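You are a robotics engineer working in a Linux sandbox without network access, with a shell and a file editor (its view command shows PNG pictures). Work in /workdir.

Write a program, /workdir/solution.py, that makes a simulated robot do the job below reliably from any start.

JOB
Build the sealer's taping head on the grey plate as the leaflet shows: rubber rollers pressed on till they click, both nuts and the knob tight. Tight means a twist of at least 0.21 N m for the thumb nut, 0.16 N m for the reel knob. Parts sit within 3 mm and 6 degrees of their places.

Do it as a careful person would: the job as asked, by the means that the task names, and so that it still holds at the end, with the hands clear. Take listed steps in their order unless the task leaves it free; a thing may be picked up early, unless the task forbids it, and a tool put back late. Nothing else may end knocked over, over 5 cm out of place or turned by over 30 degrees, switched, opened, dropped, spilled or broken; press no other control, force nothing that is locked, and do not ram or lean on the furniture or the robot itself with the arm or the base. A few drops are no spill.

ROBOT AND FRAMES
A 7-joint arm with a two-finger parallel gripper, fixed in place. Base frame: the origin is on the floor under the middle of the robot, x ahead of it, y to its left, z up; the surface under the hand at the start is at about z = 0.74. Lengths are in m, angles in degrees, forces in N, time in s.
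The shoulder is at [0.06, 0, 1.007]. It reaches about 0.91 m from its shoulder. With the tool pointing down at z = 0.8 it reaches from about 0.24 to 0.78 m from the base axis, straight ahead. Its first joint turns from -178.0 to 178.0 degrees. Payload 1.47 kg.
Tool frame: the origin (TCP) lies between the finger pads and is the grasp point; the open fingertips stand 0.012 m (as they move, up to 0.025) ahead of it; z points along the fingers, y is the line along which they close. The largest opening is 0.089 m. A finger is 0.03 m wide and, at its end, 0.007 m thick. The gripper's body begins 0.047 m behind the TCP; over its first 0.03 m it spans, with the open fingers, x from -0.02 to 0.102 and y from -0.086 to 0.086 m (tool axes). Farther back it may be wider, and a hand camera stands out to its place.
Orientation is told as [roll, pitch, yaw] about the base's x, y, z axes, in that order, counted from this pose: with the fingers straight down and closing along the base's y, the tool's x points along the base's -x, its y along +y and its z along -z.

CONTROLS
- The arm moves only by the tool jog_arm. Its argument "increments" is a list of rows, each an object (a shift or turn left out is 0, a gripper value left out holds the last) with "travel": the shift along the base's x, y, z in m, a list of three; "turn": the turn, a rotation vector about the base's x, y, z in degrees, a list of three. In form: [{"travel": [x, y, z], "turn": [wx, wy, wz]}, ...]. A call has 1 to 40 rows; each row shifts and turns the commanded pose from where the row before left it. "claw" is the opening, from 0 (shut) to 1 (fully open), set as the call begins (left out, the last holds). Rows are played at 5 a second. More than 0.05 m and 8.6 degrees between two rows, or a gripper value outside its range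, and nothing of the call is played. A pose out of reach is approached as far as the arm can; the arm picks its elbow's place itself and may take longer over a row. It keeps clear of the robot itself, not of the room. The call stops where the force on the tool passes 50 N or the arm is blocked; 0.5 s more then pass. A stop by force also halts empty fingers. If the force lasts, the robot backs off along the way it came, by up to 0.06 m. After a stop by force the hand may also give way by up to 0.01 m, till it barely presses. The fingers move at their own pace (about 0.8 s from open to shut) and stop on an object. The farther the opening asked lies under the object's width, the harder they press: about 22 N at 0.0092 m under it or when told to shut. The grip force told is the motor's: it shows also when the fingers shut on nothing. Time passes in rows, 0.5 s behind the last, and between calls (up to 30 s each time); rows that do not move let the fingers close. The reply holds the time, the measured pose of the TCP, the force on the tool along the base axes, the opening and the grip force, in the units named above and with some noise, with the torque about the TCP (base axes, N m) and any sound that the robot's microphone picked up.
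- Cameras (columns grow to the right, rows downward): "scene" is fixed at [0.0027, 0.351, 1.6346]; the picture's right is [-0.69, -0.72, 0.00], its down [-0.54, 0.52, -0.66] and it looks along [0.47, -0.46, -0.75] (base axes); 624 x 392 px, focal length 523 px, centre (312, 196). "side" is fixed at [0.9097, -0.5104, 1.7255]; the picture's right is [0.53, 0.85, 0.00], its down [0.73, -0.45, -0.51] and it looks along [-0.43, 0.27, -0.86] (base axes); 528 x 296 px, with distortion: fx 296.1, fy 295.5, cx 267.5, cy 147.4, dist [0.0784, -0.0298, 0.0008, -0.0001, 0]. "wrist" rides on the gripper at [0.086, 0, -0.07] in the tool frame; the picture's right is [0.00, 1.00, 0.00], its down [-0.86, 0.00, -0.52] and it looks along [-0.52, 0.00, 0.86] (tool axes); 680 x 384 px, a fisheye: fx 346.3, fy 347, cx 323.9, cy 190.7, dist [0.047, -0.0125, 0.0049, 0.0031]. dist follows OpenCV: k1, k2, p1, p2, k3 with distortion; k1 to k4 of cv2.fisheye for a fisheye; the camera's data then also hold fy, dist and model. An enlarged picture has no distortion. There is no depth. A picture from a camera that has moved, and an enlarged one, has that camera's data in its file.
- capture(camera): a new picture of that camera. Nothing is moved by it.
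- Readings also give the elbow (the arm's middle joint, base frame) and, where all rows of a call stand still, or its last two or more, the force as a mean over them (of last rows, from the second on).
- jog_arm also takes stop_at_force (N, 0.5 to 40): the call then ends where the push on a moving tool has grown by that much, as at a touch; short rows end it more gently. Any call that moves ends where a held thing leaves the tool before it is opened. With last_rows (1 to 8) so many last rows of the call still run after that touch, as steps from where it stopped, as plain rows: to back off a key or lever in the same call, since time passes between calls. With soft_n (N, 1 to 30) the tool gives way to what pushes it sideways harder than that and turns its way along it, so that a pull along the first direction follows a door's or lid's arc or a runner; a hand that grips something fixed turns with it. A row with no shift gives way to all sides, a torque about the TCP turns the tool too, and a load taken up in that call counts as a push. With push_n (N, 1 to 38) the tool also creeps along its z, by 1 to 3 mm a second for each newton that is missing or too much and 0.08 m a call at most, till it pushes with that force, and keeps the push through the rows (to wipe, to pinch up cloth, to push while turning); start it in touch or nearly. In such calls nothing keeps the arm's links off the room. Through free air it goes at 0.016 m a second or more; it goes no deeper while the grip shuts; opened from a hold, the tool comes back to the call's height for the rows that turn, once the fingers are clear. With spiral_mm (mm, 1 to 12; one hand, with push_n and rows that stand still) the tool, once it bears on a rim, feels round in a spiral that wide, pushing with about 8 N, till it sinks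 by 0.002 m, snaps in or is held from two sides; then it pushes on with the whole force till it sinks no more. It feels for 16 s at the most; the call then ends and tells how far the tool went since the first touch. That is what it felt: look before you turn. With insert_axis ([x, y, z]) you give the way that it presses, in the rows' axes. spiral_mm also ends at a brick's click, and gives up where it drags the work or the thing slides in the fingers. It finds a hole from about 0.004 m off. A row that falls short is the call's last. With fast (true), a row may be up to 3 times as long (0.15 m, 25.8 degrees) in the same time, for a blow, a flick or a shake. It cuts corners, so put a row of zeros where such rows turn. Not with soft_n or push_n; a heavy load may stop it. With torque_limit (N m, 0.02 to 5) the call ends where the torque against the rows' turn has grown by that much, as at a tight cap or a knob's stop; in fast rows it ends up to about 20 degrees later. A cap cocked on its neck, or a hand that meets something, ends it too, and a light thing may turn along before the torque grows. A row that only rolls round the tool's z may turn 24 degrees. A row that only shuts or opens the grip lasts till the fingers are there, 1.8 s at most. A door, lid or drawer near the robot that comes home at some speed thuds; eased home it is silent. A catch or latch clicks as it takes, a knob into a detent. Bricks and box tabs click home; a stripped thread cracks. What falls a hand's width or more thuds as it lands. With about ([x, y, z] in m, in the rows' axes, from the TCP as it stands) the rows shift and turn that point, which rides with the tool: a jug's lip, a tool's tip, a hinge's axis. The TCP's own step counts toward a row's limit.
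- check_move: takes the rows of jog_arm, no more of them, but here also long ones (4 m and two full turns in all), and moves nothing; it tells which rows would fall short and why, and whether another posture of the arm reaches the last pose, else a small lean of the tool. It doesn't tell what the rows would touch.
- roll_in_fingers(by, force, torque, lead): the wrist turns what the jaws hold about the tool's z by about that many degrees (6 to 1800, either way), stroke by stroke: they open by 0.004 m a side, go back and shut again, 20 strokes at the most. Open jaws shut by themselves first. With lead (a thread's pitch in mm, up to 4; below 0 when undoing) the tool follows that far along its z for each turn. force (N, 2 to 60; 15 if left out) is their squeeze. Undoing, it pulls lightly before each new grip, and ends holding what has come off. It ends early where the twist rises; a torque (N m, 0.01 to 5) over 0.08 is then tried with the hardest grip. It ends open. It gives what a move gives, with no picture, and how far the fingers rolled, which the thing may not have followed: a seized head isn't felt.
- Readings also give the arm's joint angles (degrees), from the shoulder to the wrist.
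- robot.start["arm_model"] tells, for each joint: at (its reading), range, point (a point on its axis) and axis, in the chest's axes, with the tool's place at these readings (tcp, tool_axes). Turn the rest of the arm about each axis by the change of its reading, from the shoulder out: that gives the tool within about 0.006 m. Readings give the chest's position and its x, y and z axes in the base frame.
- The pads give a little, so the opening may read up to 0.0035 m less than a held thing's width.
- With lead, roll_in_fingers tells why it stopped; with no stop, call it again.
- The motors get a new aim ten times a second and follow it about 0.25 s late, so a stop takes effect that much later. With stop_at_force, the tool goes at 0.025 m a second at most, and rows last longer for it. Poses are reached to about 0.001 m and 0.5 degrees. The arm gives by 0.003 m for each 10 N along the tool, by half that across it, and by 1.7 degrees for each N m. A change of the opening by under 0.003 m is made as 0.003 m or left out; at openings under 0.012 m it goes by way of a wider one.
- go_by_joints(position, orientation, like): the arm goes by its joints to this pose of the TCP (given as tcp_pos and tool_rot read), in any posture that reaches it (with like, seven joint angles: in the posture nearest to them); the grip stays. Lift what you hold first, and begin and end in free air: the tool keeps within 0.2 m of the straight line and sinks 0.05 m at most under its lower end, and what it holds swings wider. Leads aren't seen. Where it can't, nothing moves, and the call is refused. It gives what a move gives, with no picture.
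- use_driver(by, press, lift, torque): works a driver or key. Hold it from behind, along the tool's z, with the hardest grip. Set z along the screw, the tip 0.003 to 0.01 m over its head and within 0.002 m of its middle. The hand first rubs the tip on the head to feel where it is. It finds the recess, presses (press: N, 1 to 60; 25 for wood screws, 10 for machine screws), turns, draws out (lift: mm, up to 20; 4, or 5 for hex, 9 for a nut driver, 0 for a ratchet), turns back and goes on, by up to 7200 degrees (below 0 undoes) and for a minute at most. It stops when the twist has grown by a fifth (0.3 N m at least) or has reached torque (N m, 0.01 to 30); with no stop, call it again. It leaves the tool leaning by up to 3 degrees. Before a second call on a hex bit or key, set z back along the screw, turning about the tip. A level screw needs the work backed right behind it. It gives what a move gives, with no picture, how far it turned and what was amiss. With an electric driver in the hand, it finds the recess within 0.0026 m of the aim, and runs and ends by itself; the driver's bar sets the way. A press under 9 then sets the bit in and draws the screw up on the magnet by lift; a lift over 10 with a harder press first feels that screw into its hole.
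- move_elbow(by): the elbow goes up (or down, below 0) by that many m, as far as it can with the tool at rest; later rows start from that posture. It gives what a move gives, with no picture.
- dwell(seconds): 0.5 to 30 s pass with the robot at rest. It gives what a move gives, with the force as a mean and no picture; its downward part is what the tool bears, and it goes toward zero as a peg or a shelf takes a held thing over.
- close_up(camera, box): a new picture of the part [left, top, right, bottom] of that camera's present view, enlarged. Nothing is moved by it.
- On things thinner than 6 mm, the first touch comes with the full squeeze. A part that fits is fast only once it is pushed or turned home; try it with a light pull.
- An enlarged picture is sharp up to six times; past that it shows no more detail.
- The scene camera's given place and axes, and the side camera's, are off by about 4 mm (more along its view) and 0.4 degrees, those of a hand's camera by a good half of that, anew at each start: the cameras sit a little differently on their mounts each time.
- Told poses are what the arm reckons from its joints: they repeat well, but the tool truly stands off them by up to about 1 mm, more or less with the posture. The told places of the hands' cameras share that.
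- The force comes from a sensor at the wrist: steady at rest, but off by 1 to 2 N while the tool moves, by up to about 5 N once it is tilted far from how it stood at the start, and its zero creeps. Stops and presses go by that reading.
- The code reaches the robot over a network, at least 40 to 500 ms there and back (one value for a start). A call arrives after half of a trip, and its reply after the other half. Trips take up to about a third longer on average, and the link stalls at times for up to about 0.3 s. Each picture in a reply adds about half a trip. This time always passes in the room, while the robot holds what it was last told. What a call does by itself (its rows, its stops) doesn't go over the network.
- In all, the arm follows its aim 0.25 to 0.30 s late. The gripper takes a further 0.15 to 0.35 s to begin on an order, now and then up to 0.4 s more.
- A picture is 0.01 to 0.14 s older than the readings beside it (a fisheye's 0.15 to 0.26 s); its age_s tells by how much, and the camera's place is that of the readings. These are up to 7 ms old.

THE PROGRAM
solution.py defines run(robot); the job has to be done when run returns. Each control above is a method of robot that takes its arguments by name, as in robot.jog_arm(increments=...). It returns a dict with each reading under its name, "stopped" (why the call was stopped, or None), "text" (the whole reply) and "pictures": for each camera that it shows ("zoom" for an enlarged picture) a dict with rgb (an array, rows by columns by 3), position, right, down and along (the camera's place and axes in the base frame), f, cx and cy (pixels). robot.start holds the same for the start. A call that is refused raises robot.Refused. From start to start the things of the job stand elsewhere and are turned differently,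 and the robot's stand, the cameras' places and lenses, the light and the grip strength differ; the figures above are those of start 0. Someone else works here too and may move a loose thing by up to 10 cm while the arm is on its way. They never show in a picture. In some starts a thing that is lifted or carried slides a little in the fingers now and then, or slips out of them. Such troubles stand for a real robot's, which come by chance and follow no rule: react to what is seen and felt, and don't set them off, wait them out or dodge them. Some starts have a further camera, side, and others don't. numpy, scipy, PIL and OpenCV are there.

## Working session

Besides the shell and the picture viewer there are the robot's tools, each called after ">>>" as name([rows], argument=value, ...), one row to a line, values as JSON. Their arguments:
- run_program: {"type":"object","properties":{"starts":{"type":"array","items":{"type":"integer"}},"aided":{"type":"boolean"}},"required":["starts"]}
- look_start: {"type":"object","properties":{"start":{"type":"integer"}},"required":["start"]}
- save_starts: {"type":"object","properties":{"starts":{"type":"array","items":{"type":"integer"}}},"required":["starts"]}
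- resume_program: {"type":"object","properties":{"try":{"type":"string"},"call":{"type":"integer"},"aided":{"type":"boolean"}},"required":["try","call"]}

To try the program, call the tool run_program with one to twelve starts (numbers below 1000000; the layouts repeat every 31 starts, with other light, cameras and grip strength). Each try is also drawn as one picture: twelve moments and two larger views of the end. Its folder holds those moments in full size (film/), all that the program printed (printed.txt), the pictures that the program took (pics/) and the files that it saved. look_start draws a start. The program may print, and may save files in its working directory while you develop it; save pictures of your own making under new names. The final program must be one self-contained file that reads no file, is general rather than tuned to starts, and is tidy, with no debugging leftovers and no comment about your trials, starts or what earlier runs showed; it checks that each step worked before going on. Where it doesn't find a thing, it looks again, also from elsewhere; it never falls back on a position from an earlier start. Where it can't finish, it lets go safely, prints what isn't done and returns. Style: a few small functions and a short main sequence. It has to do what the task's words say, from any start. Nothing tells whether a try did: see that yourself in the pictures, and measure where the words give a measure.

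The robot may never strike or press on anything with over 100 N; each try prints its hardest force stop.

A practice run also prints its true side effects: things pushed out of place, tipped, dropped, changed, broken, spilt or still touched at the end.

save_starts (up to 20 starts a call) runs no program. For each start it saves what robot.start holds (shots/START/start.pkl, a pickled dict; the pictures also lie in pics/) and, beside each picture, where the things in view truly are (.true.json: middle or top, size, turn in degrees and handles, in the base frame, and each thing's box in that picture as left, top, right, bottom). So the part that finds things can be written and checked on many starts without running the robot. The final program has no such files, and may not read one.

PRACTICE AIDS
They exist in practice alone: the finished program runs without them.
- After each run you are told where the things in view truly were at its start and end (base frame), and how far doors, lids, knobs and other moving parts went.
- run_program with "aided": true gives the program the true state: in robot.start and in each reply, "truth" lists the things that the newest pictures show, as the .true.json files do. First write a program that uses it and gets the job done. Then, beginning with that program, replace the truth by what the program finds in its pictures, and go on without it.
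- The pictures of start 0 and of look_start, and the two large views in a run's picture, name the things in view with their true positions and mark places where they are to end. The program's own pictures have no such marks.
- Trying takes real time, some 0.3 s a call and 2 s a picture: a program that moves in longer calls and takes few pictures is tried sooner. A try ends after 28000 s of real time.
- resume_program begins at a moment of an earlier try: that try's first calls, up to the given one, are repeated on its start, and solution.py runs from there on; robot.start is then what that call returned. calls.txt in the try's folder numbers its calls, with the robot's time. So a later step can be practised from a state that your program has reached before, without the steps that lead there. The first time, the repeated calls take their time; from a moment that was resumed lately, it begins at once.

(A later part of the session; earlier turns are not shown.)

```bash
cd /workdir; ls; cat build.sh; wc -l v_*.py m_*.py t_*.py; cat t_log.py; cat t_e7.py
```

```text
base.py
br.sh
build.sh
dims.py
geo.py
m_act.py
m_arm.py
m_bench.py
m_plan.py
off.py
old1
old2
old3
old4
pics
runs
sh.sh
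shots
solution.py
start0
t_aid.py
t_common.py
t_drop.py
t_e1.py
t_e10.py
t_e2.py
t_e3.py
t_e4.py
t_e5.py
t_e6.py
t_e7.py
t_e8.py
t_e9.py
t_log.py
t_skip.py
t_survey.py
tmp
tools.py
v_core.py
v_find.py
v_fit.py
v_parts.py
v_search.py
#!/bin/bash
cd /workdir; cat v_core.py v_parts.py v_fit.py v_find.py v_search.py m_arm.py m_plan.py m_bench.py m_act.py "$@" > solution.py; python3 -c "import ast;ast.parse(open('solution.py').read())"
    135 v_core.py
     86 v_find.py
    139 v_fit.py
     51 v_parts.py
    231 v_search.py
    297 m_act.py
    150 m_arm.py
    194 m_bench.py
    217 m_plan.py
     18 t_aid.py
      8 t_common.py
     18 t_drop.py
     77 t_e1.py
     15 t_e10.py
     20 t_e2.py
      6 t_e3.py
     76 t_e4.py
     15 t_e5.py
     21 t_e6.py
     23 t_e7.py
     57 t_e8.py
     30 t_e9.py
    141 t_log.py
      6 t_skip.py
      7 t_survey.py
   2038 total


import pickle, time as _time, sys as _sys
np.set_printoptions(precision=1, suppress=True, linewidth=220)
LOG = open('log.txt', 'w', buffering=1); CALLS = [0]; TRUTH = [None]; BENCH = [None]
def log(*a): print(f'{CALLS[0]:4d}', *a, file=LOG)
def vec(T): return np.r_[T[:3, 3] / MM, rotation_of(T)]
_print = print
def print(*a, **k):
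    if k: return _print(*a, **k)
    log('!!', *a)
    if isinstance(a[-1], ValueError):
        import traceback; log(traceback.format_exc())
    if a[0] != 'trouble:': _print(*a)
_STD = ('clock','tcp_pos','tool_rot','force','torque','gripper_width','grip_force','joint angles','elbow','chest position','chest axes')
class _Robot:
    def __init__(s, r): s.r, s.start, s.Refused = r, r.start, r.Refused
    def __getattr__(s, name):
        def call(**k):
            CALLS[0] += 1
            if _time.time() - T0 > CAP: raise TimeoutError('wall cap')
            try: r = getattr(s.r, name)(**k)
            except s.Refused as e: CALLS[0] -= 1; log('    REFUSED', name, e); raise
            if r.get('truth'): TRUTH[0] = r['truth']
            if 'tcp_pos' in r and name not in ('capture', 'close_up'):
                extra = [l[:110] for l in r['text'].split('\n') if l.split(':')[0] not in _STD and not l.startswith(('joints allow', 'stopped in', 'truth', 'mean force', 'strokes')) and l.strip()]
                if r['stopped'] or name == 'roll_in_fingers' or k.get('claw') == 0 or r.get('heard'):
                    log('   ', name[:4], 's%s' % k['stop_at_force'] if 'stop_at_force' in k else 'shut' if k.get('claw') == 0 else '', 'F', np.array(r['force']), 'z %.1f w %.1f g %.0f' % (r['tcp_pos'][2] * 1e3 - 740, r['gripper_width'] * 1e3, r['grip_force']), re.sub(r'the force on the tool changed.*|; the commanded.*|stopped in ', '', r['stopped'] or '')[:80], r.get('heard') or '', r.get('fingers rolled') or '')
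            return r
        return call
def draw(v, mount, things, name):
    im = v.data['rgb'].copy()
    for kind, P, colour in things:
        tc = inv(v.tool @ mount) @ P
        p, _ = edges(SHAPES[kind], inv(tc)[:3, 3], .002); p = p[~hidden(apply(mount @ tc, p), mount[:3, 3], v.fingers, .0007)]
        for u in project(v.data, apply(tc, p)):
            if v.inside(u): cv2.circle(im, (int(u[0] * 8), int(u[1] * 8)), 7, colour, -1, cv2.LINE_AA, 3)
    cv2.imwrite(name, im[..., ::-1])
def _pack(views): return [(v.data, v.tool, 2 * (abs(v.fingers[1].y) - v.fingers[1].b)) for v in views]
def _dump(who, views, mount, kind, P0, P, others, spread=None, reaches=None, pivot=None):
    for i, v in enumerate(views[:2]): draw(v, mount, [(kind, P, (255, 0, 255))], f'f{CALLS[0]:04d}_{who}{"b" * i}_{kind.split()[0]}.jpg')
    pickle.dump((_pack(views), mount, kind, P0, spread, reaches, [(o.kind, o.pose) for o in others], pivot), open(f'f{CALLS[0]:04d}_{who}_{kind.split()[0]}.pkl', 'wb'))
_fit = fit; LAST = [None]
def fit(views, mount, thing, spread, reaches, others=(), pivot=None, mount_spread=None):
    P, M, share = _fit(views, mount, thing, spread, reaches, others, pivot, mount_spread)
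    who = _sys._getframe(1).f_code.co_name; SHARES.append(share); LAST[0] = views
    if who == 'look_at_load' and spread[0] == 1 or who in ('take_aim', 'height_over_seat'):
        pv = thing.pose if pivot is None else pivot
        if who == 'take_aim': log('  fit', who, thing.kind, vec(inv(pv) @ P @ inv(thing.pose) @ pv), '%.2f' % share, versus(thing.kind, P))
        _dump(who, views, mount, thing.kind, thing.pose, P, others, spread, reaches, pivot)
    return P, M, share
_calibrate = Bench.calibrate
def _cal(self, plate):
    P = plate.pose
    try: _calibrate(self, plate)
    finally:
        log('  calib', vec(inv(P) @ plate.pose), 'mount', vec(inv(self.hand.told_mount) @ self.hand.mount), '%.2f>%.2f' % (max(SHARES[-46:-1]), SHARES[-1]), versus('plate', plate.pose))
        _dump('calibrate', LAST[0], self.hand.mount, 'plate', P, plate.pose, [])
Bench.calibrate = _cal
_confirm = confirm; _lose = Bench.lose; PENDING = []
def _lost(self, thing):
    while PENDING: PENDING.pop()()
    log('  LOSE', thing.kind); _lose(self, thing)
Bench.lose = _lost
def confirm(bench, thing, reaches):
    n, m, P = len(SHARES), thing.middle, thing.pose
    def tell():
        S = SHARES[n:]
        if not S: return
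        log('  conf', thing.kind, (thing.middle - m) / MM, rotation_of(thing.pose @ inv(P)), '%.2f' % S[0], 'multi %.2f' % max(S[1:10]) if len(S) > 2 else '', 'flip %.2f' % S[-1] if len(S) in (2, 11) else '', versus(thing.kind, thing.pose))
        _dump('confirm', LAST[0], bench.hand.mount, thing.kind, P, thing.pose, bench.others(thing), None, reaches)
    PENDING.append(tell)
    try: return _confirm(bench, thing, reaches)
    finally:
        while PENDING: PENDING.pop()()
_examine = Bench.examine
def _exam(self, thing):
    n, m, P = len(SHARES), thing.middle, thing.pose; ok = _examine(self, thing)
    log('  exam', thing.kind, 'ok' if ok else 'FAILED', m / MM, (thing.middle - m) / MM, rotation_of(thing.pose @ inv(P)), 'best %.2f last %.2f' % (max(SHARES[n:]), SHARES[-1]), versus(thing.kind, thing.pose))
    _dump('examine', LAST[0], self.hand.mount, thing.kind, P, thing.pose, self.others(thing)); return ok
Bench.examine = _exam
SHARES = []; T0 = _time.time(); CAP = 6000
NAMES={'taping head plate':'plate','long swing arm':'long arm','short swing arm':'short arm','spacer tube':'spacer','wiping brush':'brush','cover plate':'cover','reel hub':'hub','parcel tape roll':'tape','thumb nut':'nut','reel knob':'knob'}
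def versus(kind, P):
    T = [t for t in TRUTH[0] or [] if NAMES.get(t['name'], t['name']) == kind or t['name'] == 'rubber roller' and kind in ('red roller', 'black roller')]
    if not T: return ''
    c = apply(P, (cloud(kind).min(0) + cloud(kind).max(0)) / 2); t = min(T, key=lambda t: np.linalg.norm(c - t['centre'])); d = (t['centre'] - c) / MM
    return f"TRUE {d} tilt {t['tilt']}/{tilt(P):.0f}" if abs(d).max() > 3 or abs(min(t['tilt'], 180 - t['tilt']) - tilt(P)) > 2 or kind in TORQUES and (t['tilt'] > 135) != (P[2, 2] < -.7) else ''
_locate = locate
def locate(layers, table, kind, *a):
    C = _locate(layers, table, kind, *a)
    if not C or BENCH[0] or C[0][0] < 1.5 or versus(kind, C[0][1].pose): log('  locate', kind, [(round(float(q), 2), c.middle / MM, round(tilt(c.pose))) for q, c in C[:3]], versus(kind, C[0][1].pose) if C else '')
    return C
_take = take
def take(bench, thing, way):
    log('TAKE', thing.kind, thing.middle / MM, 'tilt %.0f/%.0f' % (tilt(way.tool), np.degrees(np.arccos(thing.pose[2, 2].clip(-1, 1)))), '>%.0f/%.0f' % (tilt(way.goal @ inv(way.place) @ way.tool), tilt(way.goal)), 'awk%.0f' % (way.grip.width / MM) if way.grip.spare < .012 else '', bench.arm.solve(way.tool).round())
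    _take(bench, thing, way)
_look_at_load = look_at_load
def look_at_load(bench, target):
    before = bench.held; v = _look_at_load(bench, target); d = vec(bench.held @ inv(before))
    log('  load', bench.load.kind, d, '%.2f' % SHARES[-8], '%.2f' % max(SHARES[-7:]), versus(bench.load.kind, bench.load.pose))
    draw(v, bench.hand.mount, [(bench.load.kind, bench.load.pose, (255, 0, 255))], f'f{CALLS[0]:04d}_load_{bench.load.kind.split()[0]}.jpg')
    return v
_put_on = put_on
def put_on(bench, step, goal):
    goal = _put_on(bench, step, goal); h = bench.hand
    if step.kind in TORQUES:
        R = inv(goal @ inv(bench.held))[:3, :3]; P = h.pose @ bench.held
        log('  ENGAGED', step.kind, 'off %s F %s' % tuple(np.round(v, 2).tolist() for v in (R @ (P - goal)[:3, 3] / MM, R @ np.array(h.reading['force']))))
    return goal
_hos = height_over_seat
def height_over_seat(bench, thing, goal):
    h = _hos(bench, thing, goal); log('  seat', thing.kind, h if h is None else '%.1f' % (h / MM), '%.2f' % max(SHARES[-2:]), versus(thing.kind, goal)); return h
_fit_part = fit_part
def fit_part(bench, step):
    BENCH[0] = bench; h = bench.hand
    pickle.dump((h.mount, h.told_mount, vars(bench.table), [(t.kind, t.pose, t.fitted) for t in bench.things], [s is step for s in STEPS].index(True)), open(f'state{CALLS[0]:04d}.pkl', 'wb'))
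    log('STEP', step.kind, 'clock %.0f wall %.0f cpu %.0f' % (h.reading['clock'], _time.time() - T0, _time.process_time()))
    return _fit_part(bench, step)
_layers = Bench.layers
def _lay(self, views):
    pickle.dump((self.hand.mount, vars(self.table), _pack(views), [(t.kind, t.pose) for t in self.things]), open(f'scan{CALLS[0]:04d}.pkl', 'wb'))
    if not self.things: log('  table', vec(self.table.pose), self.table.white * 100, len(views))
    return _layers(self, views)
Bench.layers = _lay
_run = run
RESUME = None
def run(robot):
    robot = _Robot(robot)
    try:
        if RESUME:
            mount, told, table, things, k = pickle.loads(RESUME)
            def survey(b):
                b.hand.mount, b.hand.told_mount, b.table = mount, told, Table.__new__(Table); vars(b.table).update(table)
                for kind, P, fitted in things: b.things.append(Thing(kind, P)); b.things[-1].fitted = fitted; b.things[-1].sure = P[2, 2] > .99
                b.first_views = b.scan(BEARINGS)
            Bench.survey = survey; del STEPS[:k]
        _run(robot)
    except Exception:
        import traceback; log(traceback.format_exc()); _print("CRASH")
    log('END wall %.0f' % (_time.time() - T0))

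RESUME = b'\x80\x04\x95w\x07\x00\x00\x00\x00\x00\x00(\x8c\x16numpy._core.multiarray\x94\x8c\x0c_reconstruct\x94\x93\x94\x8c\x05numpy\x94\x8c\x07ndarray\x94\x93\x94K\x00\x85\x94C\x01b\x94\x87\x94R\x94(K\x01K\x04K\x04\x86\x94h\x03\x8c\x05dtype\x94\x93\x94\x8c\x02f8\x94\x89\x88\x87\x94R\x94(K\x03\x8c\x01<\x94NNNJ\xff\xff\xff\xffJ\xff\xff\xff\xffK\x00t\x94b\x89C\x80D,\xed\x8b\xaf\xceZ\xbf\x9b\x92\xf9#\x0eV\xeb\xbf\xa7\xfa\xa5\x9c\xa0\xa2\xe0\xbf?\xb6\xcb;\x1c\xa8\xb6?\x1c)\xfd}\xfa\xff\xef?\x9c\x97\xef\xbclvB\xbf\xbf6\xf4\xbe\xe72b\xbfjU\x04\xeb\xb2XG\xbf\xbe\xf7\x99}CKZ?O\xa6\x1a_\xa5\xa2\xe0\xbfVVf^\x0bV\xeb?\xf0\xb0\x0e\xa3\xc1\xc9\xb2\xbf\x00\x00\x00\x00\x00\x00\x00\x00\x00\x00\x00\x00\x00\x00\x00\x00\x00\x00\x00\x00\x00\x00\x00\x00\x00\x00\x00\x00\x00\x00\xf0?\x94t\x94bh\x02h\x05K\x00\x85\x94h\x07\x87\x94R\x94(K\x01K\x04K\x04\x86\x94h\x0f\x89C\x80f\xaae_S\xdbR\xbf\xb2\x97\x19\xa1\x87^\xeb\xbf\x99\x19\nJ\xae\x94\xe0\xbf\x14I\xb4\xc8\xfc\xe9\xb5?\xb9\x7f\xf7\xa8\xfd\xff\xef?\x1f\xe9[h"\x16@\xbf\x9b\xb3\x00\xc9\xa3\x1dW\xbf\x00\x10\x88po\xeaO\xbfuF_G\xc74O?m`m{\xb0\x94\xe0\xbf|o\x17\xd0\x86^\xeb?\xb0\x1d$uJ\x19\xb2\xbf\x00\x00\x00\x00\x00\x00\x00\x00\x00\x00\x00\x00\x00\x00\x00\x00\x00\x00\x00\x00\x00\x00\x00\x00\x00\x00\x00\x00\x00\x00\xf0?\x94t\x94bh\x02h\x05K\x00\x85\x94h\x07\x87\x94R\x94(K\x01K\x02\x85\x94h\x0c\x8c\x02f4\x94\x89\x88\x87\x94R\x94(K\x03h\x10NNNJ\xff\xff\xff\xffJ\xff\xff\xff\xffK\x00t\x94b\x89C\x08\x80\x15==\xc0\'1\xbe\x94t\x94b\x8c\x14scipy.spatial._qhull\x94\x8c\nConvexHull\x94\x93\x94)\x81\x94}\x94(\x8c\x06_qhull\x94N\x8c\tsimplices\x94h\x02h\x05K\x00\x85\x94h\x07\x87\x94R\x94(K\x01K\x17K\x02\x86\x94h\x0c\x8c\x02i4\x94\x89\x88\x87\x94R\x94(K\x03h\x10NNNJ\xff\xff\xff\xffJ\xff\xff\xff\xffK\x00t\x94b\x89C\xb8\x8aT\x00\x00~\xaf\x00\x00\x8aT\x00\x00\x88T\x00\x00\xaa\xa4\x00\x00\x88T\x00\x00\x19\xca\x00\x00\x97\xc9\x00\x00\x19\xca\x00\x009m\x00\x00\xf9l\x00\x00\xedl\x00\x00\xf9l\x00\x009m\x00\x00\xf8l\x00\x00\xaa\xa4\x00\x00\xa8\xaf\x00\x00~\xaf\x00\x00\xa8\xaf\x00\x00\x94\xaf\x00\x00\xaa+\x00\x00\x94\xaf\x00\x00\x98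,\x00\x00\x9a,\x00\x00\x98,\x00\x00\x02\xc0\x00\x00\xf7l\x00\x00\xedl\x00\x00\xf7l\x00\x00\xf8l\x00\x00\x01\xc9\x00\x00\xd9\xc8\x00\x00\xca\xc8\x00\x00\x02\xc0\x00\x00\xca\xc8\x00\x00\xd9\xc8\x00\x00Z?\x00\x00\x9a,\x00\x00j>\x00\x00\xaa+\x00\x00j>\x00\x00Z?\x00\x003\xc9\x00\x00\x97\xc9\x00\x003\xc9\x00\x00\x01\xc9\x00\x00\x94t\x94b\x8c\tneighbors\x94h\x02h\x05K\x00\x85\x94h\x07\x87\x94R\x94(K\x01K\x17K\x02\x86\x94h1\x89C\xb8\x08\x00\x00\x00\x01\x00\x00\x00\x02\x00\x00\x00\x00\x00\x00\x00\x01\x00\x00\x00\x07\x00\x00\x00\x15\x00\x00\x00\x04\x00\x00\x00\x06\x00\x00\x00\x03\x00\x00\x00\r\x00\x00\x00\x06\x00\x00\x00\x04\x00\x00\x00\x05\x00\x00\x00\x02\x00\x00\x00\x0e\x00\x00\x00\x00\x00\x00\x00\t\x00\x00\x00\n\x00\x00\x00\x08\x00\x00\x00\t\x00\x00\x00\x13\x00\x00\x00\x12\x00\x00\x00\x0c\x00\x00\x00\x10\x00\x00\x00\x0b\x00\x00\x00\x05\x00\x00\x00\x0e\x00\x00\x00\x07\x00\x00\x00\r\x00\x00\x00\x11\x00\x00\x00\x16\x00\x00\x00\x0c\x00\x00\x00\x11\x00\x00\x00\x0f\x00\x00\x00\x10\x00\x00\x00\x0b\x00\x00\x00\x14\x00\x00\x00\n\x00\x00\x00\x14\x00\x00\x00\x12\x00\x00\x00\x13\x00\x00\x00\x03\x00\x00\x00\x16\x00\x00\x00\x0f\x00\x00\x00\x15\x00\x00\x00\x94t\x94b\x8c\tequations\x94h\x02h\x05K\x00\x85\x94h\x07\x87\x94R\x94(K\x01K\x17K\x03\x86\x94h\x0f\x89B(\x02\x00\x00\xbd\xca\xa2E\xdbH\xe1\xbfI\x05-2*\xee\xea?\xb0\xf4\x0fFv{\xdc\xbf\x8eA6mE\x99\xb3\xbf\t\xea\xc26\xf5\xe7\xef?\x1c\xd5\x10R\xe0\xf3\xe5\xbf\x1a:\x89\xb6\x1b\xc9\xe2?^\xe8\xf4\xcf\xd7\xe7\xe9?\x1c\x88\xb1\xa0\xae\xad\xe7\xbfs\x83@\xf9\xff\xff\xef?&\x90\x84\xc7\x11\xc8$?\x16ZA\r\xcd\'\xeb\xbf\x114V$\x11\xca\xef?\xa3R)%\xc7S\xbd?X)2\xba\xf6\xd6\xea\xbf\xae\r=C\xa7V\xeb?5 ]Z\xaa\xa1\xe0?^X\xa2\xcf8E\xeb\xbf\x8et\x94\xcc\x9cK\xee?\xe5\x9b\xb4\x9b\x1c\x9c\xd4?\x1c\xe9w\xfc\xf0\xa7\xeb\xbf\xcb0\x05W%+\xe3?\xa0!i\x04\xa2\x9f\xe9?>\xf8F\xf4\xe2\xb3\xe7\xbf\x90P\xe5J\xf9\xc8\xef\xbf*\xbao\xbe:\x9f\xbd\xbf\xdf\x97\xbd\x91\x80\xd4\xba?\xa3\x18\xb2\xfc\xc2\xc5\xef\xbf\xca\x05\xb5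)\xa8x\xbe\xbf\xb0\xb6\x0c\xe4\x0bL\xbb?\x8bw\x17\xaf\x18Z\xe7\xbfvE\x1f\x99\x00\xe1\xe5\xbf\xa1\x0b\x04\xbe\x82S\xd8?\tG\x8a\xe0\x04\xc7\xdd\xbfO\xa8\x8e*KS\xec\xbf\x87=\x8a\xdbO\xa3\xd2?\xca\xd2\x12x\x8f/\xdb\xbf\xe9I\x14\xb42\xf8\xec\xbf\xea\xe50\xb5\xce\x8f\xd1?\x0f\xb0\x16\xed\r}\xe6?j\xd7\x1eQ\xf7\xc3\xe6?\'\xf1h\xf5\xdd`\xe9\xbf\xf6se\xaf\xc3\xc6\xe4?\x9bE\x81\xd7\x89V\xe8?\xe6\xe8?P\x0e\x8c\xe8\xbfV\xa8\xb0\x90x\xa1\xdc?\xafCx\x0b\x91\x9e\xec\xbf\xdcO\x93\xdf\x0f$\xdb\xbf\xce\x08\xb6\x17\xa2\x1a\xb4\xbf\xcb\xf8\x1b>\xb3\xe6\xef\xbf\x90\xc8\xb8$\xb4<\x86?8<p#@\xc8$?Xe@\xf9\xff\xff\xef\xbf\x85\x98\xddzd\x06\xac\xbf|q\xb93\x86\xa5\xe5\xbfl\< truncated 2503632 characters >0?\xd9?d\xc5,\xebJ\x94\xe2?\x8b\x10L\xa35?\xd9?\xf0ID\x99I\x94\xe2?\xab\xdek\x99:?\xd9?|\xce[GH\x94\xe2?\xcb\xac\x8b\x8f??\xd9?\x08Ss\xf5F\x94\xe2?\xebz\xab\x85D?\xd9?\x94\xd7\x8a\xa3E\x94\xe2?\x0bI\xcb{I?\xd9? \\\xa2QD\x94\xe2?+\x17\xebqN?\xd9?\xad\xe0\xb9\xffB\x94\xe2?K\xe5\nhS?\xd9?9e\xd1\xadA\x94\xe2?j\xb3*^X?\xd9?\xc5\xe9\xe8[@\x94\xe2?\x8a\x81JT]?\xd9?Qn\x00\n?\x94\xe2?\xaaOjJb?\xd9?\xdd\xf2\x17\xb8=\x94\xe2?\xca\x1d\x8a@g?\xd9?iw/f<\x94\xe2?\xea\xeb\xa96l?\xd9?\xf5\xfbF\x14;\x94\xe2?\n\xba\xc9,q?\xd9?\x81\x80^\xc29\x94\xe2?*\x88\xe9"v?\xd9?\r\x05vp8\x94\xe2?JV\t\x19{?\xd9?\x9a\x89\x8d\x1e7\x94\xe2?j$)\x0f\x80?\xd9?&\x0e\xa5\xcc5\x94\xe2?\x8a\xf2H\x05\x85?\xd9?\xb2\x92\xbcz4\x94\xe2?\xaa\xc0h\xfb\x89?\xd9?>\x17\xd4(3\x94\xe2?\xca\x8e\x88\xf1\x8e?\xd9?\xca\x9b\xeb\xd61\x94\xe2?\xea\\\xa8\xe7\x93?\xd9?V \x03\x850\x94\xe2?\n+\xc8\xdd\x98?\xd9?\xe2\xa4\x1a3/\x94\xe2?*\xf9\xe7\xd3\x9d?\xd9?n)2\xe1-\x94\xe2?J\xc7\x07\xca\xa2?\xd9?M\xc8\xad\xbe\xf9\xa6\xe2?\xb8\xccV=3?\xd9?\xd9L\xc5l\xf8\xa6\xe2?\xd8\x9av38?\xd9?e\xd1\xdc\x1a\xf7\xa6\xe2?\xf8h\x96)=?\xd9?\xf1U\xf4\xc8\xf5\xa6\xe2?\x187\xb6\x1fB?\xd9?~\xda\x0bw\xf4\xa6\xe2?8\x05\xd6\x15G?\xd9?\n_#%\xf3\xa6\xe2?X\xd3\xf5\x0bL?\xd9?\x96\xe3:\xd3\xf1\xa6\xe2?x\xa1\x15\x02Q?\xd9?"hR\x81\xf0\xa6\xe2?\x98o5\xf8U?\xd9?\xae\xeci/\xef\xa6\xe2?\xb8=U\xeeZ?\xd9?:q\x81\xdd\xed\xa6\xe2?\xd8\x0bu\xe4_?\xd9?\xc6\xf5\x98\x8b\xec\xa6\xe2?\xf8\xd9\x94\xdad?\xd9?Rz\xb09\xeb\xa6\xe2?\x18\xa8\xb4\xd0i?\xd9?\xde\xfe\xc7\xe7\xe9\xa6\xe2?8v\xd4\xc6n?\xd9?k\x83\xdf\x95\xe8\xa6\xe2?WD\xf4\xbcs?\xd9?\xf7\x07\xf7C\xe7\xa6\xe2?w\x12\x14\xb3x?\xd9?\x83\x8c\x0e\xf2\xe5\xa6\xe2?\x97\xe03\xa9}?\xd9?\x0f\x11&\xa0\xe4\xa6\xe2?\xb7\xaeS\x9f\x82?\xd9?\x9b\x95=N\xe3\xa6\xe2?\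xd7|s\x95\x87?\xd9?\'\x1aU\xfc\xe1\xa6\xe2?\xf7J\x93\x8b\x8c?\xd9?\xb3\x9el\xaa\xe0\xa6\xe2?\x17\x19\xb3\x81\x91?\xd9??#\x84X\xdf\xa6\xe2?7\xe7\xd2w\x96?\xd9?\xcb\xa7\x9b\x06\xde\xa6\xe2?W\xb5\xf2m\x9b?\xd9?W,\xb3\xb4\xdc\xa6\xe2?w\x83\x12d\xa0?\xd9?\xe4\xb0\xcab\xdb\xa6\xe2?\x97Q2Z\xa5?\xd9?\xb1\t\xf5\xf1\xefn\xe2?\x94\xdb\xd4\x8f\x86d\xd9?=\x8e\x0c\xa0\xeen\xe2?\xb4\xa9\xf4\x85\x8bd\xd9?\xc9\x12$N\xedn\xe2?\xd4w\x14|\x90d\xd9?U\x97;\xfc\xebn\xe2?\xf4E4r\x95d\xd9?\xe1\x1bS\xaa\xean\xe2?\x13\x14Th\x9ad\xd9?m\xa0jX\xe9n\xe2?3\xe2s^\x9fd\xd9?\xf9$\x82\x06\xe8n\xe2?S\xb0\x93T\xa4d\xd9?\x85\xa9\x99\xb4\xe6n\xe2?s~\xb3J\xa9d\xd9?\x12.\xb1b\xe5n\xe2?\x93L\xd3@\xaed\xd9?\x9e\xb2\xc8\x10\xe4n\xe2?\xb3\x1a\xf36\xb3d\xd9?*7\xe0\xbe\xe2n\xe2?\xd3\xe8\x12-\xb8d\xd9?\xb6\xbb\xf7l\xe1n\xe2?\xf3\xb62#\xbdd\xd9?B@\x0f\x1b\xe0n\xe2?\x13\x85R\x19\xc2d\xd9?\xce\xc4&\xc9\xden\xe2?3Sr\x0f\xc7d\xd9?ZI>w\xddn\xe2?S!\x92\x05\xccd\xd9?\xe6\xcdU%\xdcn\xe2?s\xef\xb1\xfb\xd0d\xd9?rRm\xd3\xdan\xe2?\x93\xbd\xd1\xf1\xd5d\xd9?\xff\xd6\x84\x81\xd9n\xe2?\xb3\x8b\xf1\xe7\xdad\xd9?\x8b[\x9c/\xd8n\xe2?\xd3Y\x11\xde\xdfd\xd9?\x17\xe0\xb3\xdd\xd6n\xe2?\xf3\'1\xd4\xe4d\xd9?\xa3d\xcb\x8b\xd5n\xe2?\x13\xf6P\xca\xe9d\xd9?/\xe9\xe29\xd4n\xe2?3\xc4p\xc0\xeed\xd9?\xbbm\xfa\xe7\xd2n\xe2?R\x92\x90\xb6\xf3d\xd9?G\xf2\x11\x96\xd1n\xe2?r`\xb0\xac\xf8d\xd9?&\x91\x8ds\x9d\x81\xe2?\xe1e\xff\x1f\x89d\xd9?\xb2\x15\xa5!\x9c\x81\xe2?\x014\x1f\x16\x8ed\xd9?>\x9a\xbc\xcf\x9a\x81\xe2?!\x02?\x0c\x93d\xd9?\xca\x1e\xd4}\x99\x81\xe2?A\xd0^\x02\x98d\xd9?V\xa3\xeb+\x98\x81\xe2?a\x9e~\xf8\x9cd\xd9?\xe3\'\x03\xda\x96\x81\xe2?\x81l\x9e\xee\xa1d\xd9?o\xac\x1a\x88\x95\x81\xe2?\xa1:\xbe\xe4\xa6d\xd9?\xfb026\x94\x81\xe2?\xc1\x08\xde\xda\xabd\xd9?\x87\xb5I\xe4\x92\x81\xe2?\xe0\xd6\xfd\xd0\xb0d\xd9?\x13:a\x92\x91\x81\xe2?\x00\xa5\x1d\xc7\xb5d\xd9?\x9f\xbex@\x90\x81\xe2?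 s=\xbd\xbad\xd9?+C\x90\xee\x8e\x81\xe2?@A]\xb3\xbfd\xd9?\xb7\xc7\xa7\x9c\x8d\x81\xe2?`\x0f}\xa9\xc4d\xd9?CL\xbfJ\x8c\x81\xe2?\x80\xdd\x9c\x9f\xc9d\xd9?\xd0\xd0\xd6\xf8\x8a\x81\xe2?\xa0\xab\xbc\x95\xced\xd9?\\U\xee\xa6\x89\x81\xe2?\xc0y\xdc\x8b\xd3d\xd9?\xe8\xd9\x05U\x88\x81\xe2?\xe0G\xfc\x81\xd8d\xd9?t^\x1d\x03\x87\x81\xe2?\x00\x16\x1cx\xddd\xd9?\x00\xe34\xb1\x85\x81\xe2? \xe4;n\xe2d\xd9?\x8cgL_\x84\x81\xe2?@\xb2[d\xe7d\xd9?\x18\xecc\r\x83\x81\xe2?`\x80{Z\xecd\xd9?\xa4p{\xbb\x81\x81\xe2?\x80N\x9bP\xf1d\xd9?0\xf5\x92i\x80\x81\xe2?\xa0\x1c\xbbF\xf6d\xd9?\xbdy\xaa\x17\x7f\x81\xe2?\xc0\xea\xda<\xfbd\xd9?\x95\xb7\x0c\x00\x00\x00\x00\x00\x00\x94t\x94b\x8c\x04ndim\x94K\x02\x8c\x07npoints\x94M\x86\xdb\x8c\tmin_bound\x94h\x02h\x05K\x00\x85\x94h\x07\x87\x94R\x94(K\x01K\x02\x85\x94h\x0f\x89C\x10\x8c,\x84\x1e\n\xeb\xa4?\xb2J\xfa\x0e\x1d\xf5\xab\xbf\x94t\x94b\x8c\tmax_bound\x94h\x02h\x05K\x00\x85\x94h\x07\x87\x94R\x94(K\x01K\x02\x85\x94h\x0f\x89C\x10\xb4\x92\x01\xf7\xdb\'\xeb?\x19\xb9\xbeL\xac\xb5\xe6?\x94t\x94bub]\x94(\x8c\x05plate\x94h\x02h\x05K\x00\x85\x94h\x07\x87\x94R\x94(K\x01K\x04K\x04\x86\x94h\x0f\x89C\x80\xcbQ\xde\xc1G\xe3\xe4?\x0e\x15\x9a\xd8\x14>\xe8?Q\x13\xd3\x12D\x1d:\xbf\xe0\r\x86+\xb2U\xde?\x8e\x91\x99\xac\x06>\xe8\xbf\x88\xc9\xe5\xdc?\xe3\xe4?\x9c\x1d\x93\x19"\x07p?]E]}C\xc9\xd2? \x93\xf6t[jj?\x86\x88\x13\x8f\x85sb\xbfS/\x15\xc7\xef\xff\xef?N\xf3\xdd\x1b1\xae\xe7?\x00\x00\x00\x00\x00\x00\x00\x00\x00\x00\x00\x00\x00\x00\x00\x00\x00\x00\x00\x00\x00\x00\x00\x00\x00\x00\x00\x00\x00\x00\xf0?\x94t\x94b\x89\x87\x94\x8c\x05cover\x94h\x02h\x05K\x00\x85\x94h\x07\x87\x94R\x94(K\x01K\x04K\x04\x86\x94h\x0f\x89C\x80\xc9Q\xde\xc1G\xe3\xe4\xbf\x0f\x15\x9a\xd8\x14>\xe8\xbfG\x13\xd3\x12D\x1d:\xbfbs9\xa7\xc5\xe5\xdd?\x8e\x91\x99\xac\x06>\xe8?\x87\xc9\xe5\xdc?\xe3\xe4\xbf\x9c\x1d\x93\x19"\x07p?\xf1<\xa5s\x9e\xb8\xd7?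 \x93\xf6t[jj\xbf\x84\x88\x13\x8f\x85sb?S/\x15\xc7\xef\xff\xef?2^\xa4d$\xe9\xe9?\x00\x00\x00\x00\x00\x00\x00\x00\x00\x00\x00\x00\x00\x00\x00\x00\x00\x00\x00\x00\x00\x00\x00\x00\x00\x00\x00\x00\x00\x00\xf0?\x94t\x94b\x88\x87\x94\x8c\x07leaflet\x94h\x02h\x05K\x00\x85\x94h\x07\x87\x94R\x94(K\x01K\x04K\x04\x86\x94h\x0f\x89C\x80@\xf9\xda\x9c\xa9\x85\xe7?\xa5\x1d\x88\r\xea\x9d\xd5?\xdc\x9f6\x19\xd9\xcf\xe2\xbf\x8d\xc1\x149\x8e\xc4\xe5?&p\xd2\xbf\x05\xb2\xe5\xbf\xdb\x0b\xce\xff\x12\xcb\xd7?\x92\xc1;\x04\xd8J\xe4\xbf\xc86\'\x0f\xc4/\xdf?p\xb2\x9a\t\x17\xe1q?Lm\xff\xe4\x9b\xab\xeb?\x87&\x7f\xd6\x9d\x12\xe0?\x82\xa2\x18\xf6$\xb9\xe7?\x00\x00\x00\x00\x00\x00\x00\x00\x00\x00\x00\x00\x00\x00\x00\x00\x00\x00\x00\x00\x00\x00\x00\x00\x00\x00\x00\x00\x00\x00\xf0?\x94t\x94b\x89\x87\x94\x8c\tpeg board\x94h\x02h\x05K\x00\x85\x94h\x07\x87\x94R\x94(K\x01K\x04K\x04\x86\x94h\x0f\x89C\x80\x0e\xaf\xa8u0\x9e\xe6?\x92\x11\x8c\x9f\t\xa3\xe6?z\x98\xd3\xe9:\x18U\xbf9\xaaP\xa0\xd5\xee\xd3?\x1e\x1e\xc6\x08\x0b\xa3\xe6\xbfF\t\xfc}1\x9e\xe6?\x01\xf4\xfe\xaaQ\xea\x19\xbf\xb8\xf0;#\xca\xf9\xe2?i\x9e\x80W=\x87K?!fnx6\x11P?\xe2cd@\xfe\xff\xef?<}\xbd0\r\xae\xe7?\x00\x00\x00\x00\x00\x00\x00\x00\x00\x00\x00\x00\x00\x00\x00\x00\x00\x00\x00\x00\x00\x00\x00\x00\x00\x00\x00\x00\x00\x00\xf0?\x94t\x94b\x89\x87\x94\x8c\x04tape\x94h\x02h\x05K\x00\x85\x94h\x07\x87\x94R\x94(K\x01K\x04K\x04\x86\x94h\x0f\x89C\x80\x10\x9c\x8e\xed\xbf\xff\xef?\xa2M\xfay\xc5:}\xbfu\xdc\x9bW\xbe"j?G&\xcfN/Z\xe5?\x9e\x8c\xd0\x99\x81<}?\xb12uN\xca\xff\xef?V)\x7f68\xa1@\xbf\x1d0*\xff\xaf\x8d\xaa?!{+*\xfa\x1aj\xbf\xbc\xe9h&\x1e`A?\xb7y\x8d\x0e\xf5\xff\xef?\x81\xdd+V\x04\xae\xe7?\x00\x00\x00\x00\x00\x00\x00\x00\x00\x00\x00\x00\x00\x00\x00\x00\x00\x00\x00\x00\x00\x00\x00\x00\x00\x00\x00\x00\x00\x00\xf0?\x94t\x94b\x89\x87\x94\x8c\x03hub\x94h\x02h\x05K\x00\x85\x94h\x07\x87\x94R\x94(K\x01K\x04K\x04\x86\x94h\x0f\x89C\x80>\xd4\xbe\x08\xf6\xc3\xe6\xbf\x98\xa7\x90\xbb\r}\xe6\xbfN\x92\xa8\xd6\'bP\xbf\x8f\xf5O\xb0\x1do\xe8?\xd7\x85\xb5\xa8\x0c}\xe6?A\x94\x9a~\xf7\xc3\xe6\xbf\xac\x9a\x93\r\xc5\xf8K?=\x14\xbd\x15`\xf1\xd2?\xd2z\xd8\xda\xfb{U\xbf\xbb\x16\x99\xd4\x80\x05\x19\xbf\xaf\x81\xfa/\xfe\xff\xef?\xec4\x17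]\xfd\xad\xe7?\x00\x00\x00\x00\x00\x00\x00\x00\x00\x00\x00\x00\x00\x00\x00\x00\x00\x00\x00\x00\x00\x00\x00\x00\x00\x00\x00\x00\x00\x00\xf0?\x94t\x94b\x89\x87\x94\x8c\x08long arm\x94h\x02h\x05K\x00\x85\x94h\x07\x87\x94R\x94(K\x01K\x04K\x04\x86\x94h\x0f\x89C\x80~\xe7\xd3\xbd\xb5\x14\xeb\xbf\xc9+\x9dq7\x0c\xe1?\x7f\xdeL\xd4_2:\xbf\xb7\xf4\xb8\x93\x94\xdb\xdb?j\xa4\xb0\xc11\x0c\xe1\xbf\x99\x95\xde\x8c\xa6\x14\xeb\xbf%\xdfFU\xd1\x06p?\xf0?\xff\x85\x913\xda?\x14\x88\xc6\xf5\x1b\x9c\\?$\x84\xe4\xa1\xd7\xdel?B\xfbq\xc7\xef\xff\xef?I\xb2\xc3$\xa7\x0c\xe8?\x00\x00\x00\x00\x00\x00\x00\x00\x00\x00\x00\x00\x00\x00\x00\x00\x00\x00\x00\x00\x00\x00\x00\x00\x00\x00\x00\x00\x00\x00\xf0?\x94t\x94b\x88\x87\x94\x8c\tshort arm\x94h\x02h\x05K\x00\x85\x94h\x07\x87\x94R\x94(K\x01K\x04K\x04\x86\x94h\x0f\x89C\x80Y\xf77\x9a\xb3^\xe3\xbf\x10EJ\x0c\xbfx\xe9?]\x13\xd3\x12D\x1d:\xbf\xbf\xc8\xebb\xc9\x03\xe0?0\xa6-a\xb4x\xe9\xbf==\xaea\xa7^\xe3\xbf\x9c\x1d\x93\x19"\x07p?1+\xa6\xc5\xe2;\xd5?\x8e\xa5\xb9IF\x8ag?\x126<\x15\x82\x00f?S/\x15\xc7\xef\xff\xef?\xb0\x99\xf3e[\x0f\xe8?\x00\x00\x00\x00\x00\x00\x00\x00\x00\x00\x00\x00\x00\x00\x00\x00\x00\x00\x00\x00\x00\x00\x00\x00\x00\x00\x00\x00\x00\x00\xf0?\x94t\x94b\x88\x87\x94\x8c\nred roller\x94h\x02h\x05K\x00\x85\x94h\x07\x87\x94R\x94(K\x01K\x04K\x04\x86\x94h\x0f\x89C\x808\x08\xd5\xd7\xcb`\xcc\xbf\x0bvv""4\xef?~\xdeL\xd4_2:\xbf| /\xf8\xe9\xdf\xd6?1n\x0f_\x134\xef\xbf8\xfd+\xf6\xb0`\xcc\xbf$\xdfFU\xd1\x06p?\x18P\x82P\x06\x11\xd7?f\xbd\xd1\x0f\x94\x87n?\t\xef=YM\x99T?B\xfbq\xc7\xef\xff\xef?\xa2\x8c\xd1$\xc5I\xe8?\x00\x00\x00\x00\x00\x00\x00\x00\x00\x00\x00\x00\x00\x00\x00\x00\x00\x00\x00\x00\x00\x00\x00\x00\x00\x00\x00\x00\x00\x00\xf0?\x94t\x94b\x88\x87\x94\x8c\x0cblack roller\x94h\x02h\x05K\x00\x85\x94h\x07\x87\x94R\x94(K\x01K\x04K\x04\x86\x94h\x0f\x89C\x80\xa3\xb2$2\x07?\x83?\x19t7i\xc8\xc5\xef\xbf\x13\xf3\x9dR\xe3^\xbe\xbf\xc4\xe9\x9b\x86HF\xb0?\xffDz\x89\xcf\xa6\xb4\xbfc4v\x059w\xbe\xbf\xcb{\x9ar\xe4\xaa\xef?u\xf7\xdd\x85\xa9?\xe0?f\xa6\xfe!\xf0\xe4\xef\xbf\x9c/-K\x02\xb91?\xf1S\x02\x7f\x88\xca\xb4\xbfB\x99\xd94\x8dA\xe8?\x00\x00\x00\x00\x00\x00\x00\x00\x00\x00\x00\x00\x00\x00\x00\x00\x00\x00\x00\x00\x00\x00\x00\x00\x00\x00\x00\x00\x00\x00\xf0?\x94t\x94b\x89\x87\x94\x8c\x05brush\x94h\x02h\x05K\x00\x85\x94h\x07\x87\x94R\x94(K\x01K\x04K\x04\x86\x94h\x0f\x89C\x80\xc4\xd0\xed\xc1M\xc0\xe1\xbf\xf4\xb2(\x84\x04\xa0\xea?w\x81Ku\xf1\xdaP\xbfa\x187d\xc9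\xba\xd1?O\x11/\xd7\x04\xa0\xea\xbf\xd7-\x06\xfcN\xc0\xe1\xbf\x95\xbetJv\x8b9\xbf\x1fE\x9c\xa9\xef\x9b\xd9?M\x95h\x96\xbdSM\xbf\xcfu\xc3\x0e\x8e\xf6D?\x83\xf9\x1d\xbb\xfe\xff\xef?)PQO\x1d\xae\xe7?\x00\x00\x00\x00\x00\x00\x00\x00\x00\x00\x00\x00\x00\x00\x00\x00\x00\x00\x00\x00\x00\x00\x00\x00\x00\x00\x00\x00\x00\x00\xf0?\x94t\x94b\x89\x87\x94\x8c\x04knob\x94h\x02h\x05K\x00\x85\x94h\x07\x87\x94R\x94(K\x01K\x04K\x04\x86\x94h\x0f\x89C\x80`\xd1\xa4\xf1\xff\xff\xef?\x01\xe90%\xe7\xd3!\xbf\xb1\xe1\xd2\xad\xbe\x83(?dn\x98i\x02\x1a\xe8?\xf1\xb6\xe8\xdc\xe6\xd3!? \xaf\x08\xfb\xff\xff\xef?\x87]\xe0\xf3\x9eK\x89>\x7f\xa2-Z6\xc3\x9d\xbf#\xaac\xe2\xbe\x83(\xbf\x97\x06\x152\x8a\xe1\x85\xbe)!\x9c\xf6\xff\xff\xef?r\x8a\xa0\t\x14\xae\xe7?\x00\x00\x00\x00\x00\x00\x00\x00\x00\x00\x00\x00\x00\x00\x00\x00\x00\x00\x00\x00\x00\x00\x00\x00\x00\x00\x00\x00\x00\x00\xf0?\x94t\x94b\x89\x87\x94\x8c\x03nut\x94h\x02h\x05K\x00\x85\x94h\x07\x87\x94R\x94(K\x01K\x04K\x04\x86\x94h\x0f\x89C\x80\x8cS\xf2\xe7\xa2\x02\xe2?\xa9\xcd\xce\x05Ts\xea\xbfT\x13\xd3\x12D\x1d:\xbf\xed\xf3k\xa8\xb3X\xda?O2\xb4\xbaHs\xea?n\xa9\xa1B\x97\x02\xe2?\x9c\x1d\x93\x19"\x07p?\x80\x93\xde\xc4\xf6\xd7\xdb?\xfb\x1e\x01h\xcc\xa8h\xbf\xcfa`\xece\xbdd\xbfS/\x15\xc7\xef\xff\xef?\t,\x8bE\xdb\x0f\xea?\x00\x00\x00\x00\x00\x00\x00\x00\x00\x00\x00\x00\x00\x00\x00\x00\x00\x00\x00\x00\x00\x00\x00\x00\x00\x00\x00\x00\x00\x00\xf0?\x94t\x94b\x88\x87\x94\x8c\x0eknurled roller\x94h\x02h\x05K\x00\x85\x94h\x07\x87\x94R\x94(K\x01K\x04K\x04\x86\x94h\x0f\x89C\x80u\xa5@\x06\\\xdf\xc7\xbf\xbc\x8c\xf5\xaaCp\xef\xbfU\x13\xd3\x12D\x1d:\xbf\xc0\xc1\xa0\xdcW0\xdd?\x13(\x88r3p\xef?[\x81h\x05]\xdf\xc7\xbf\x9c\x1d\x93\x19"\x07p?\xf3<\x98\xc6\xe7\x87\xd8?\xc4\xd9\xd5\'\x11\rp\xbf0\xa3\x04\xe2\x16,6?U/\x15\xc7\xef\xff\xef?\x93$\xd6\x8e\x8f\r\xe8?\x00\x00\x00\x00\x00\x00\x00\x00\x00\x00\x00\x00\x00\x00\x00\x00\x00\x00\x00\x00\x00\x00\x00\x00\x00\x00\x00\x00\x00\x00\xf0?\x94t\x94b\x88\x87\x94\x8c\x0cguide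 roller\x94h\x02h\x05K\x00\x85\x94h\x07\x87\x94R\x94(K\x01K\x04K\x04\x86\x94h\x0f\x89C\x80x\xa5@\x06\\\xdf\xc7\xbf\xbb\x8c\xf5\xaaCp\xef\xbfS\x13\xd3\x12D\x1d:\xbf\x9e)<Q\xf5\x9b\xde?\x13(\x88r3p\xef?W\x81h\x05]\xdf\xc7\xbf\x9b\x1d\x93\x19"\x07p?\x114\x1fF\xe5\xe1\xd6?\xc6\xd9\xd5\'\x11\rp\xbf(\xa3\x04\xe2\x16,6?S/\x15\xc7\xef\xff\xef?"\xdfdzu\x0e\xe8?\x00\x00\x00\x00\x00\x00\x00\x00\x00\x00\x00\x00\x00\x00\x00\x00\x00\x00\x00\x00\x00\x00\x00\x00\x00\x00\x00\x00\x00\x00\xf0?\x94t\x94b\x88\x87\x94\x8c\x06spacer\x94h\x02h\x05K\x00\x85\x94h\x07\x87\x94R\x94(K\x01K\x04K\x04\x86\x94h\x0f\x89C\x80\x8fS\xf2\xe7\xa2\x02\xe2\xbf\xaa\xcd\xce\x05Ts\xea?N\x13\xd3\x12D\x1d:\xbf\xae|9\x1d\x98\xb9\xe0?M2\xb4\xbaHs\xea\xbft\xa9\xa1B\x97\x02\xe2\xbf\x9d\x1d\x93\x19"\x07p?S"-E\xe0\x95\xd3?\xfb\x1e\x01h\xcc\xa8h?\xd4a`\xece\xbdd?W/\x15\xc7\xef\xff\xef?@T\x82QA\x10\xe8?\x00\x00\x00\x00\x00\x00\x00\x00\x00\x00\x00\x00\x00\x00\x00\x00\x00\x00\x00\x00\x00\x00\x00\x00\x00\x00\x00\x00\x00\x00\xf0?\x94t\x94b\x88\x87\x94h\xe5h\x02h\x05K\x00\x85\x94h\x07\x87\x94R\x94(K\x01K\x04K\x04\x86\x94h\x0f\x89C\x80\xbb\x8c\xf5\xaaCp\xef?h\xa5@\x06\\\xdf\xc7\xbfY\x13\xd3\x12D\x1d:\xbf\x01\xf2i\xf3\x1cY\xda?N\x81h\x05]\xdf\xc7?\x13(\x88r3p\xef?\x9c\x1d\x93\x19"\x07p?\xb2N\x8a\xc7\xec\xd3\xdb? \xa3\x04\xe2\x16,6\xbf\xc5\xd9\xd5\'\x11\rp\xbfS/\x15\xc7\xef\xff\xef?u\xaf\xb8\xb7\xc3\x0b\xe8?\x00\x00\x00\x00\x00\x00\x00\x00\x00\x00\x00\x00\x00\x00\x00\x00\x00\x00\x00\x00\x00\x00\x00\x00\x00\x00\x00\x00\x00\x00\xf0?\x94t\x94b\x88\x87\x94h\xcdh\x02h\x05K\x00\x85\x94h\x07\x87\x94R\x94(K\x01K\x04K\x04\x86\x94h\x0f\x89C\x80\x8eS\xf2\xe7\xa2\x02\xe2?\xaa\xcd\xce\x05Ts\xea\xbfD\x13\xd3\x12D\x1d:\xbf\xa1}\xbawc\xb9\xe0?O2\xb4\xbaHs\xea?p\xa9\xa1B\x97\x02\xe2?\x9b\x1d\x93\x19"\x07p?#g\x81B\xea\x99\xd3?\xfa\x1e\x01h\xcc\xa8h\xbf\xd0a`\xece\xbdd\xbfR/\x15\xc7\xef\xff\xef?\xd6\xd0T\xdfX\x14\xea?\x00\x00\x00\x00\x00\x00\x00\x00\x00\x00\x00\x00\x00\x00\x00\x00\x00\x00\x00\x00\x00\x00\x00\x00\x00\x00\x00\x00\x00\x00\xf0?\x94t\x94b\x88\x87\x94eK\nt\x94.'
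def attempt(b, name, T, like=True):
    h = b.hand
    try:
        angles = Rotation.from_matrix((T @ DOWN)[:3, :3]).as_euler('xyz', degrees=True)
        k = dict(like=b.arm.solve(T).tolist()) if like else {}
        h.do('go_by_joints', T, position=T[:3, 3].tolist(), orientation=angles.tolist(), **k); log(name, 'ok', h.reading['joint angles']); return True
    except Trouble as e: log(name, e, h.reading['joint angles'], vec(T), b.arm.solve(T))
def set_down(b, goal):
    h = b.hand; a = h.aim; log(vec(a), h.reading['joint angles'])
    leave = b.over(b.arm.bearing(a[:3, 3]), 0.45, TABLE + 0.25)
    _fly = Hand.fly
    def fly(s, g, q):
        log('fly', vec(g), q); _fly(s, g, q)
    Hand.fly = fly
    try: b.travel(raised(goal @ inv(b.held), 0.04)); log('travel ok')
    except Trouble as e:
        log(e)
        attempt(b, 'leave', leave) or attempt(b, 'nolike', leave, False) or attempt(b, 'up', raised(a, .05))
        h.move(leave); log('jog', h.reading['joint angles'], h.reading['stopped'])
        attempt(b, 'top', b.aloft(raised(goal @ inv(b.held), 0.04)))
    raise KeyError
```

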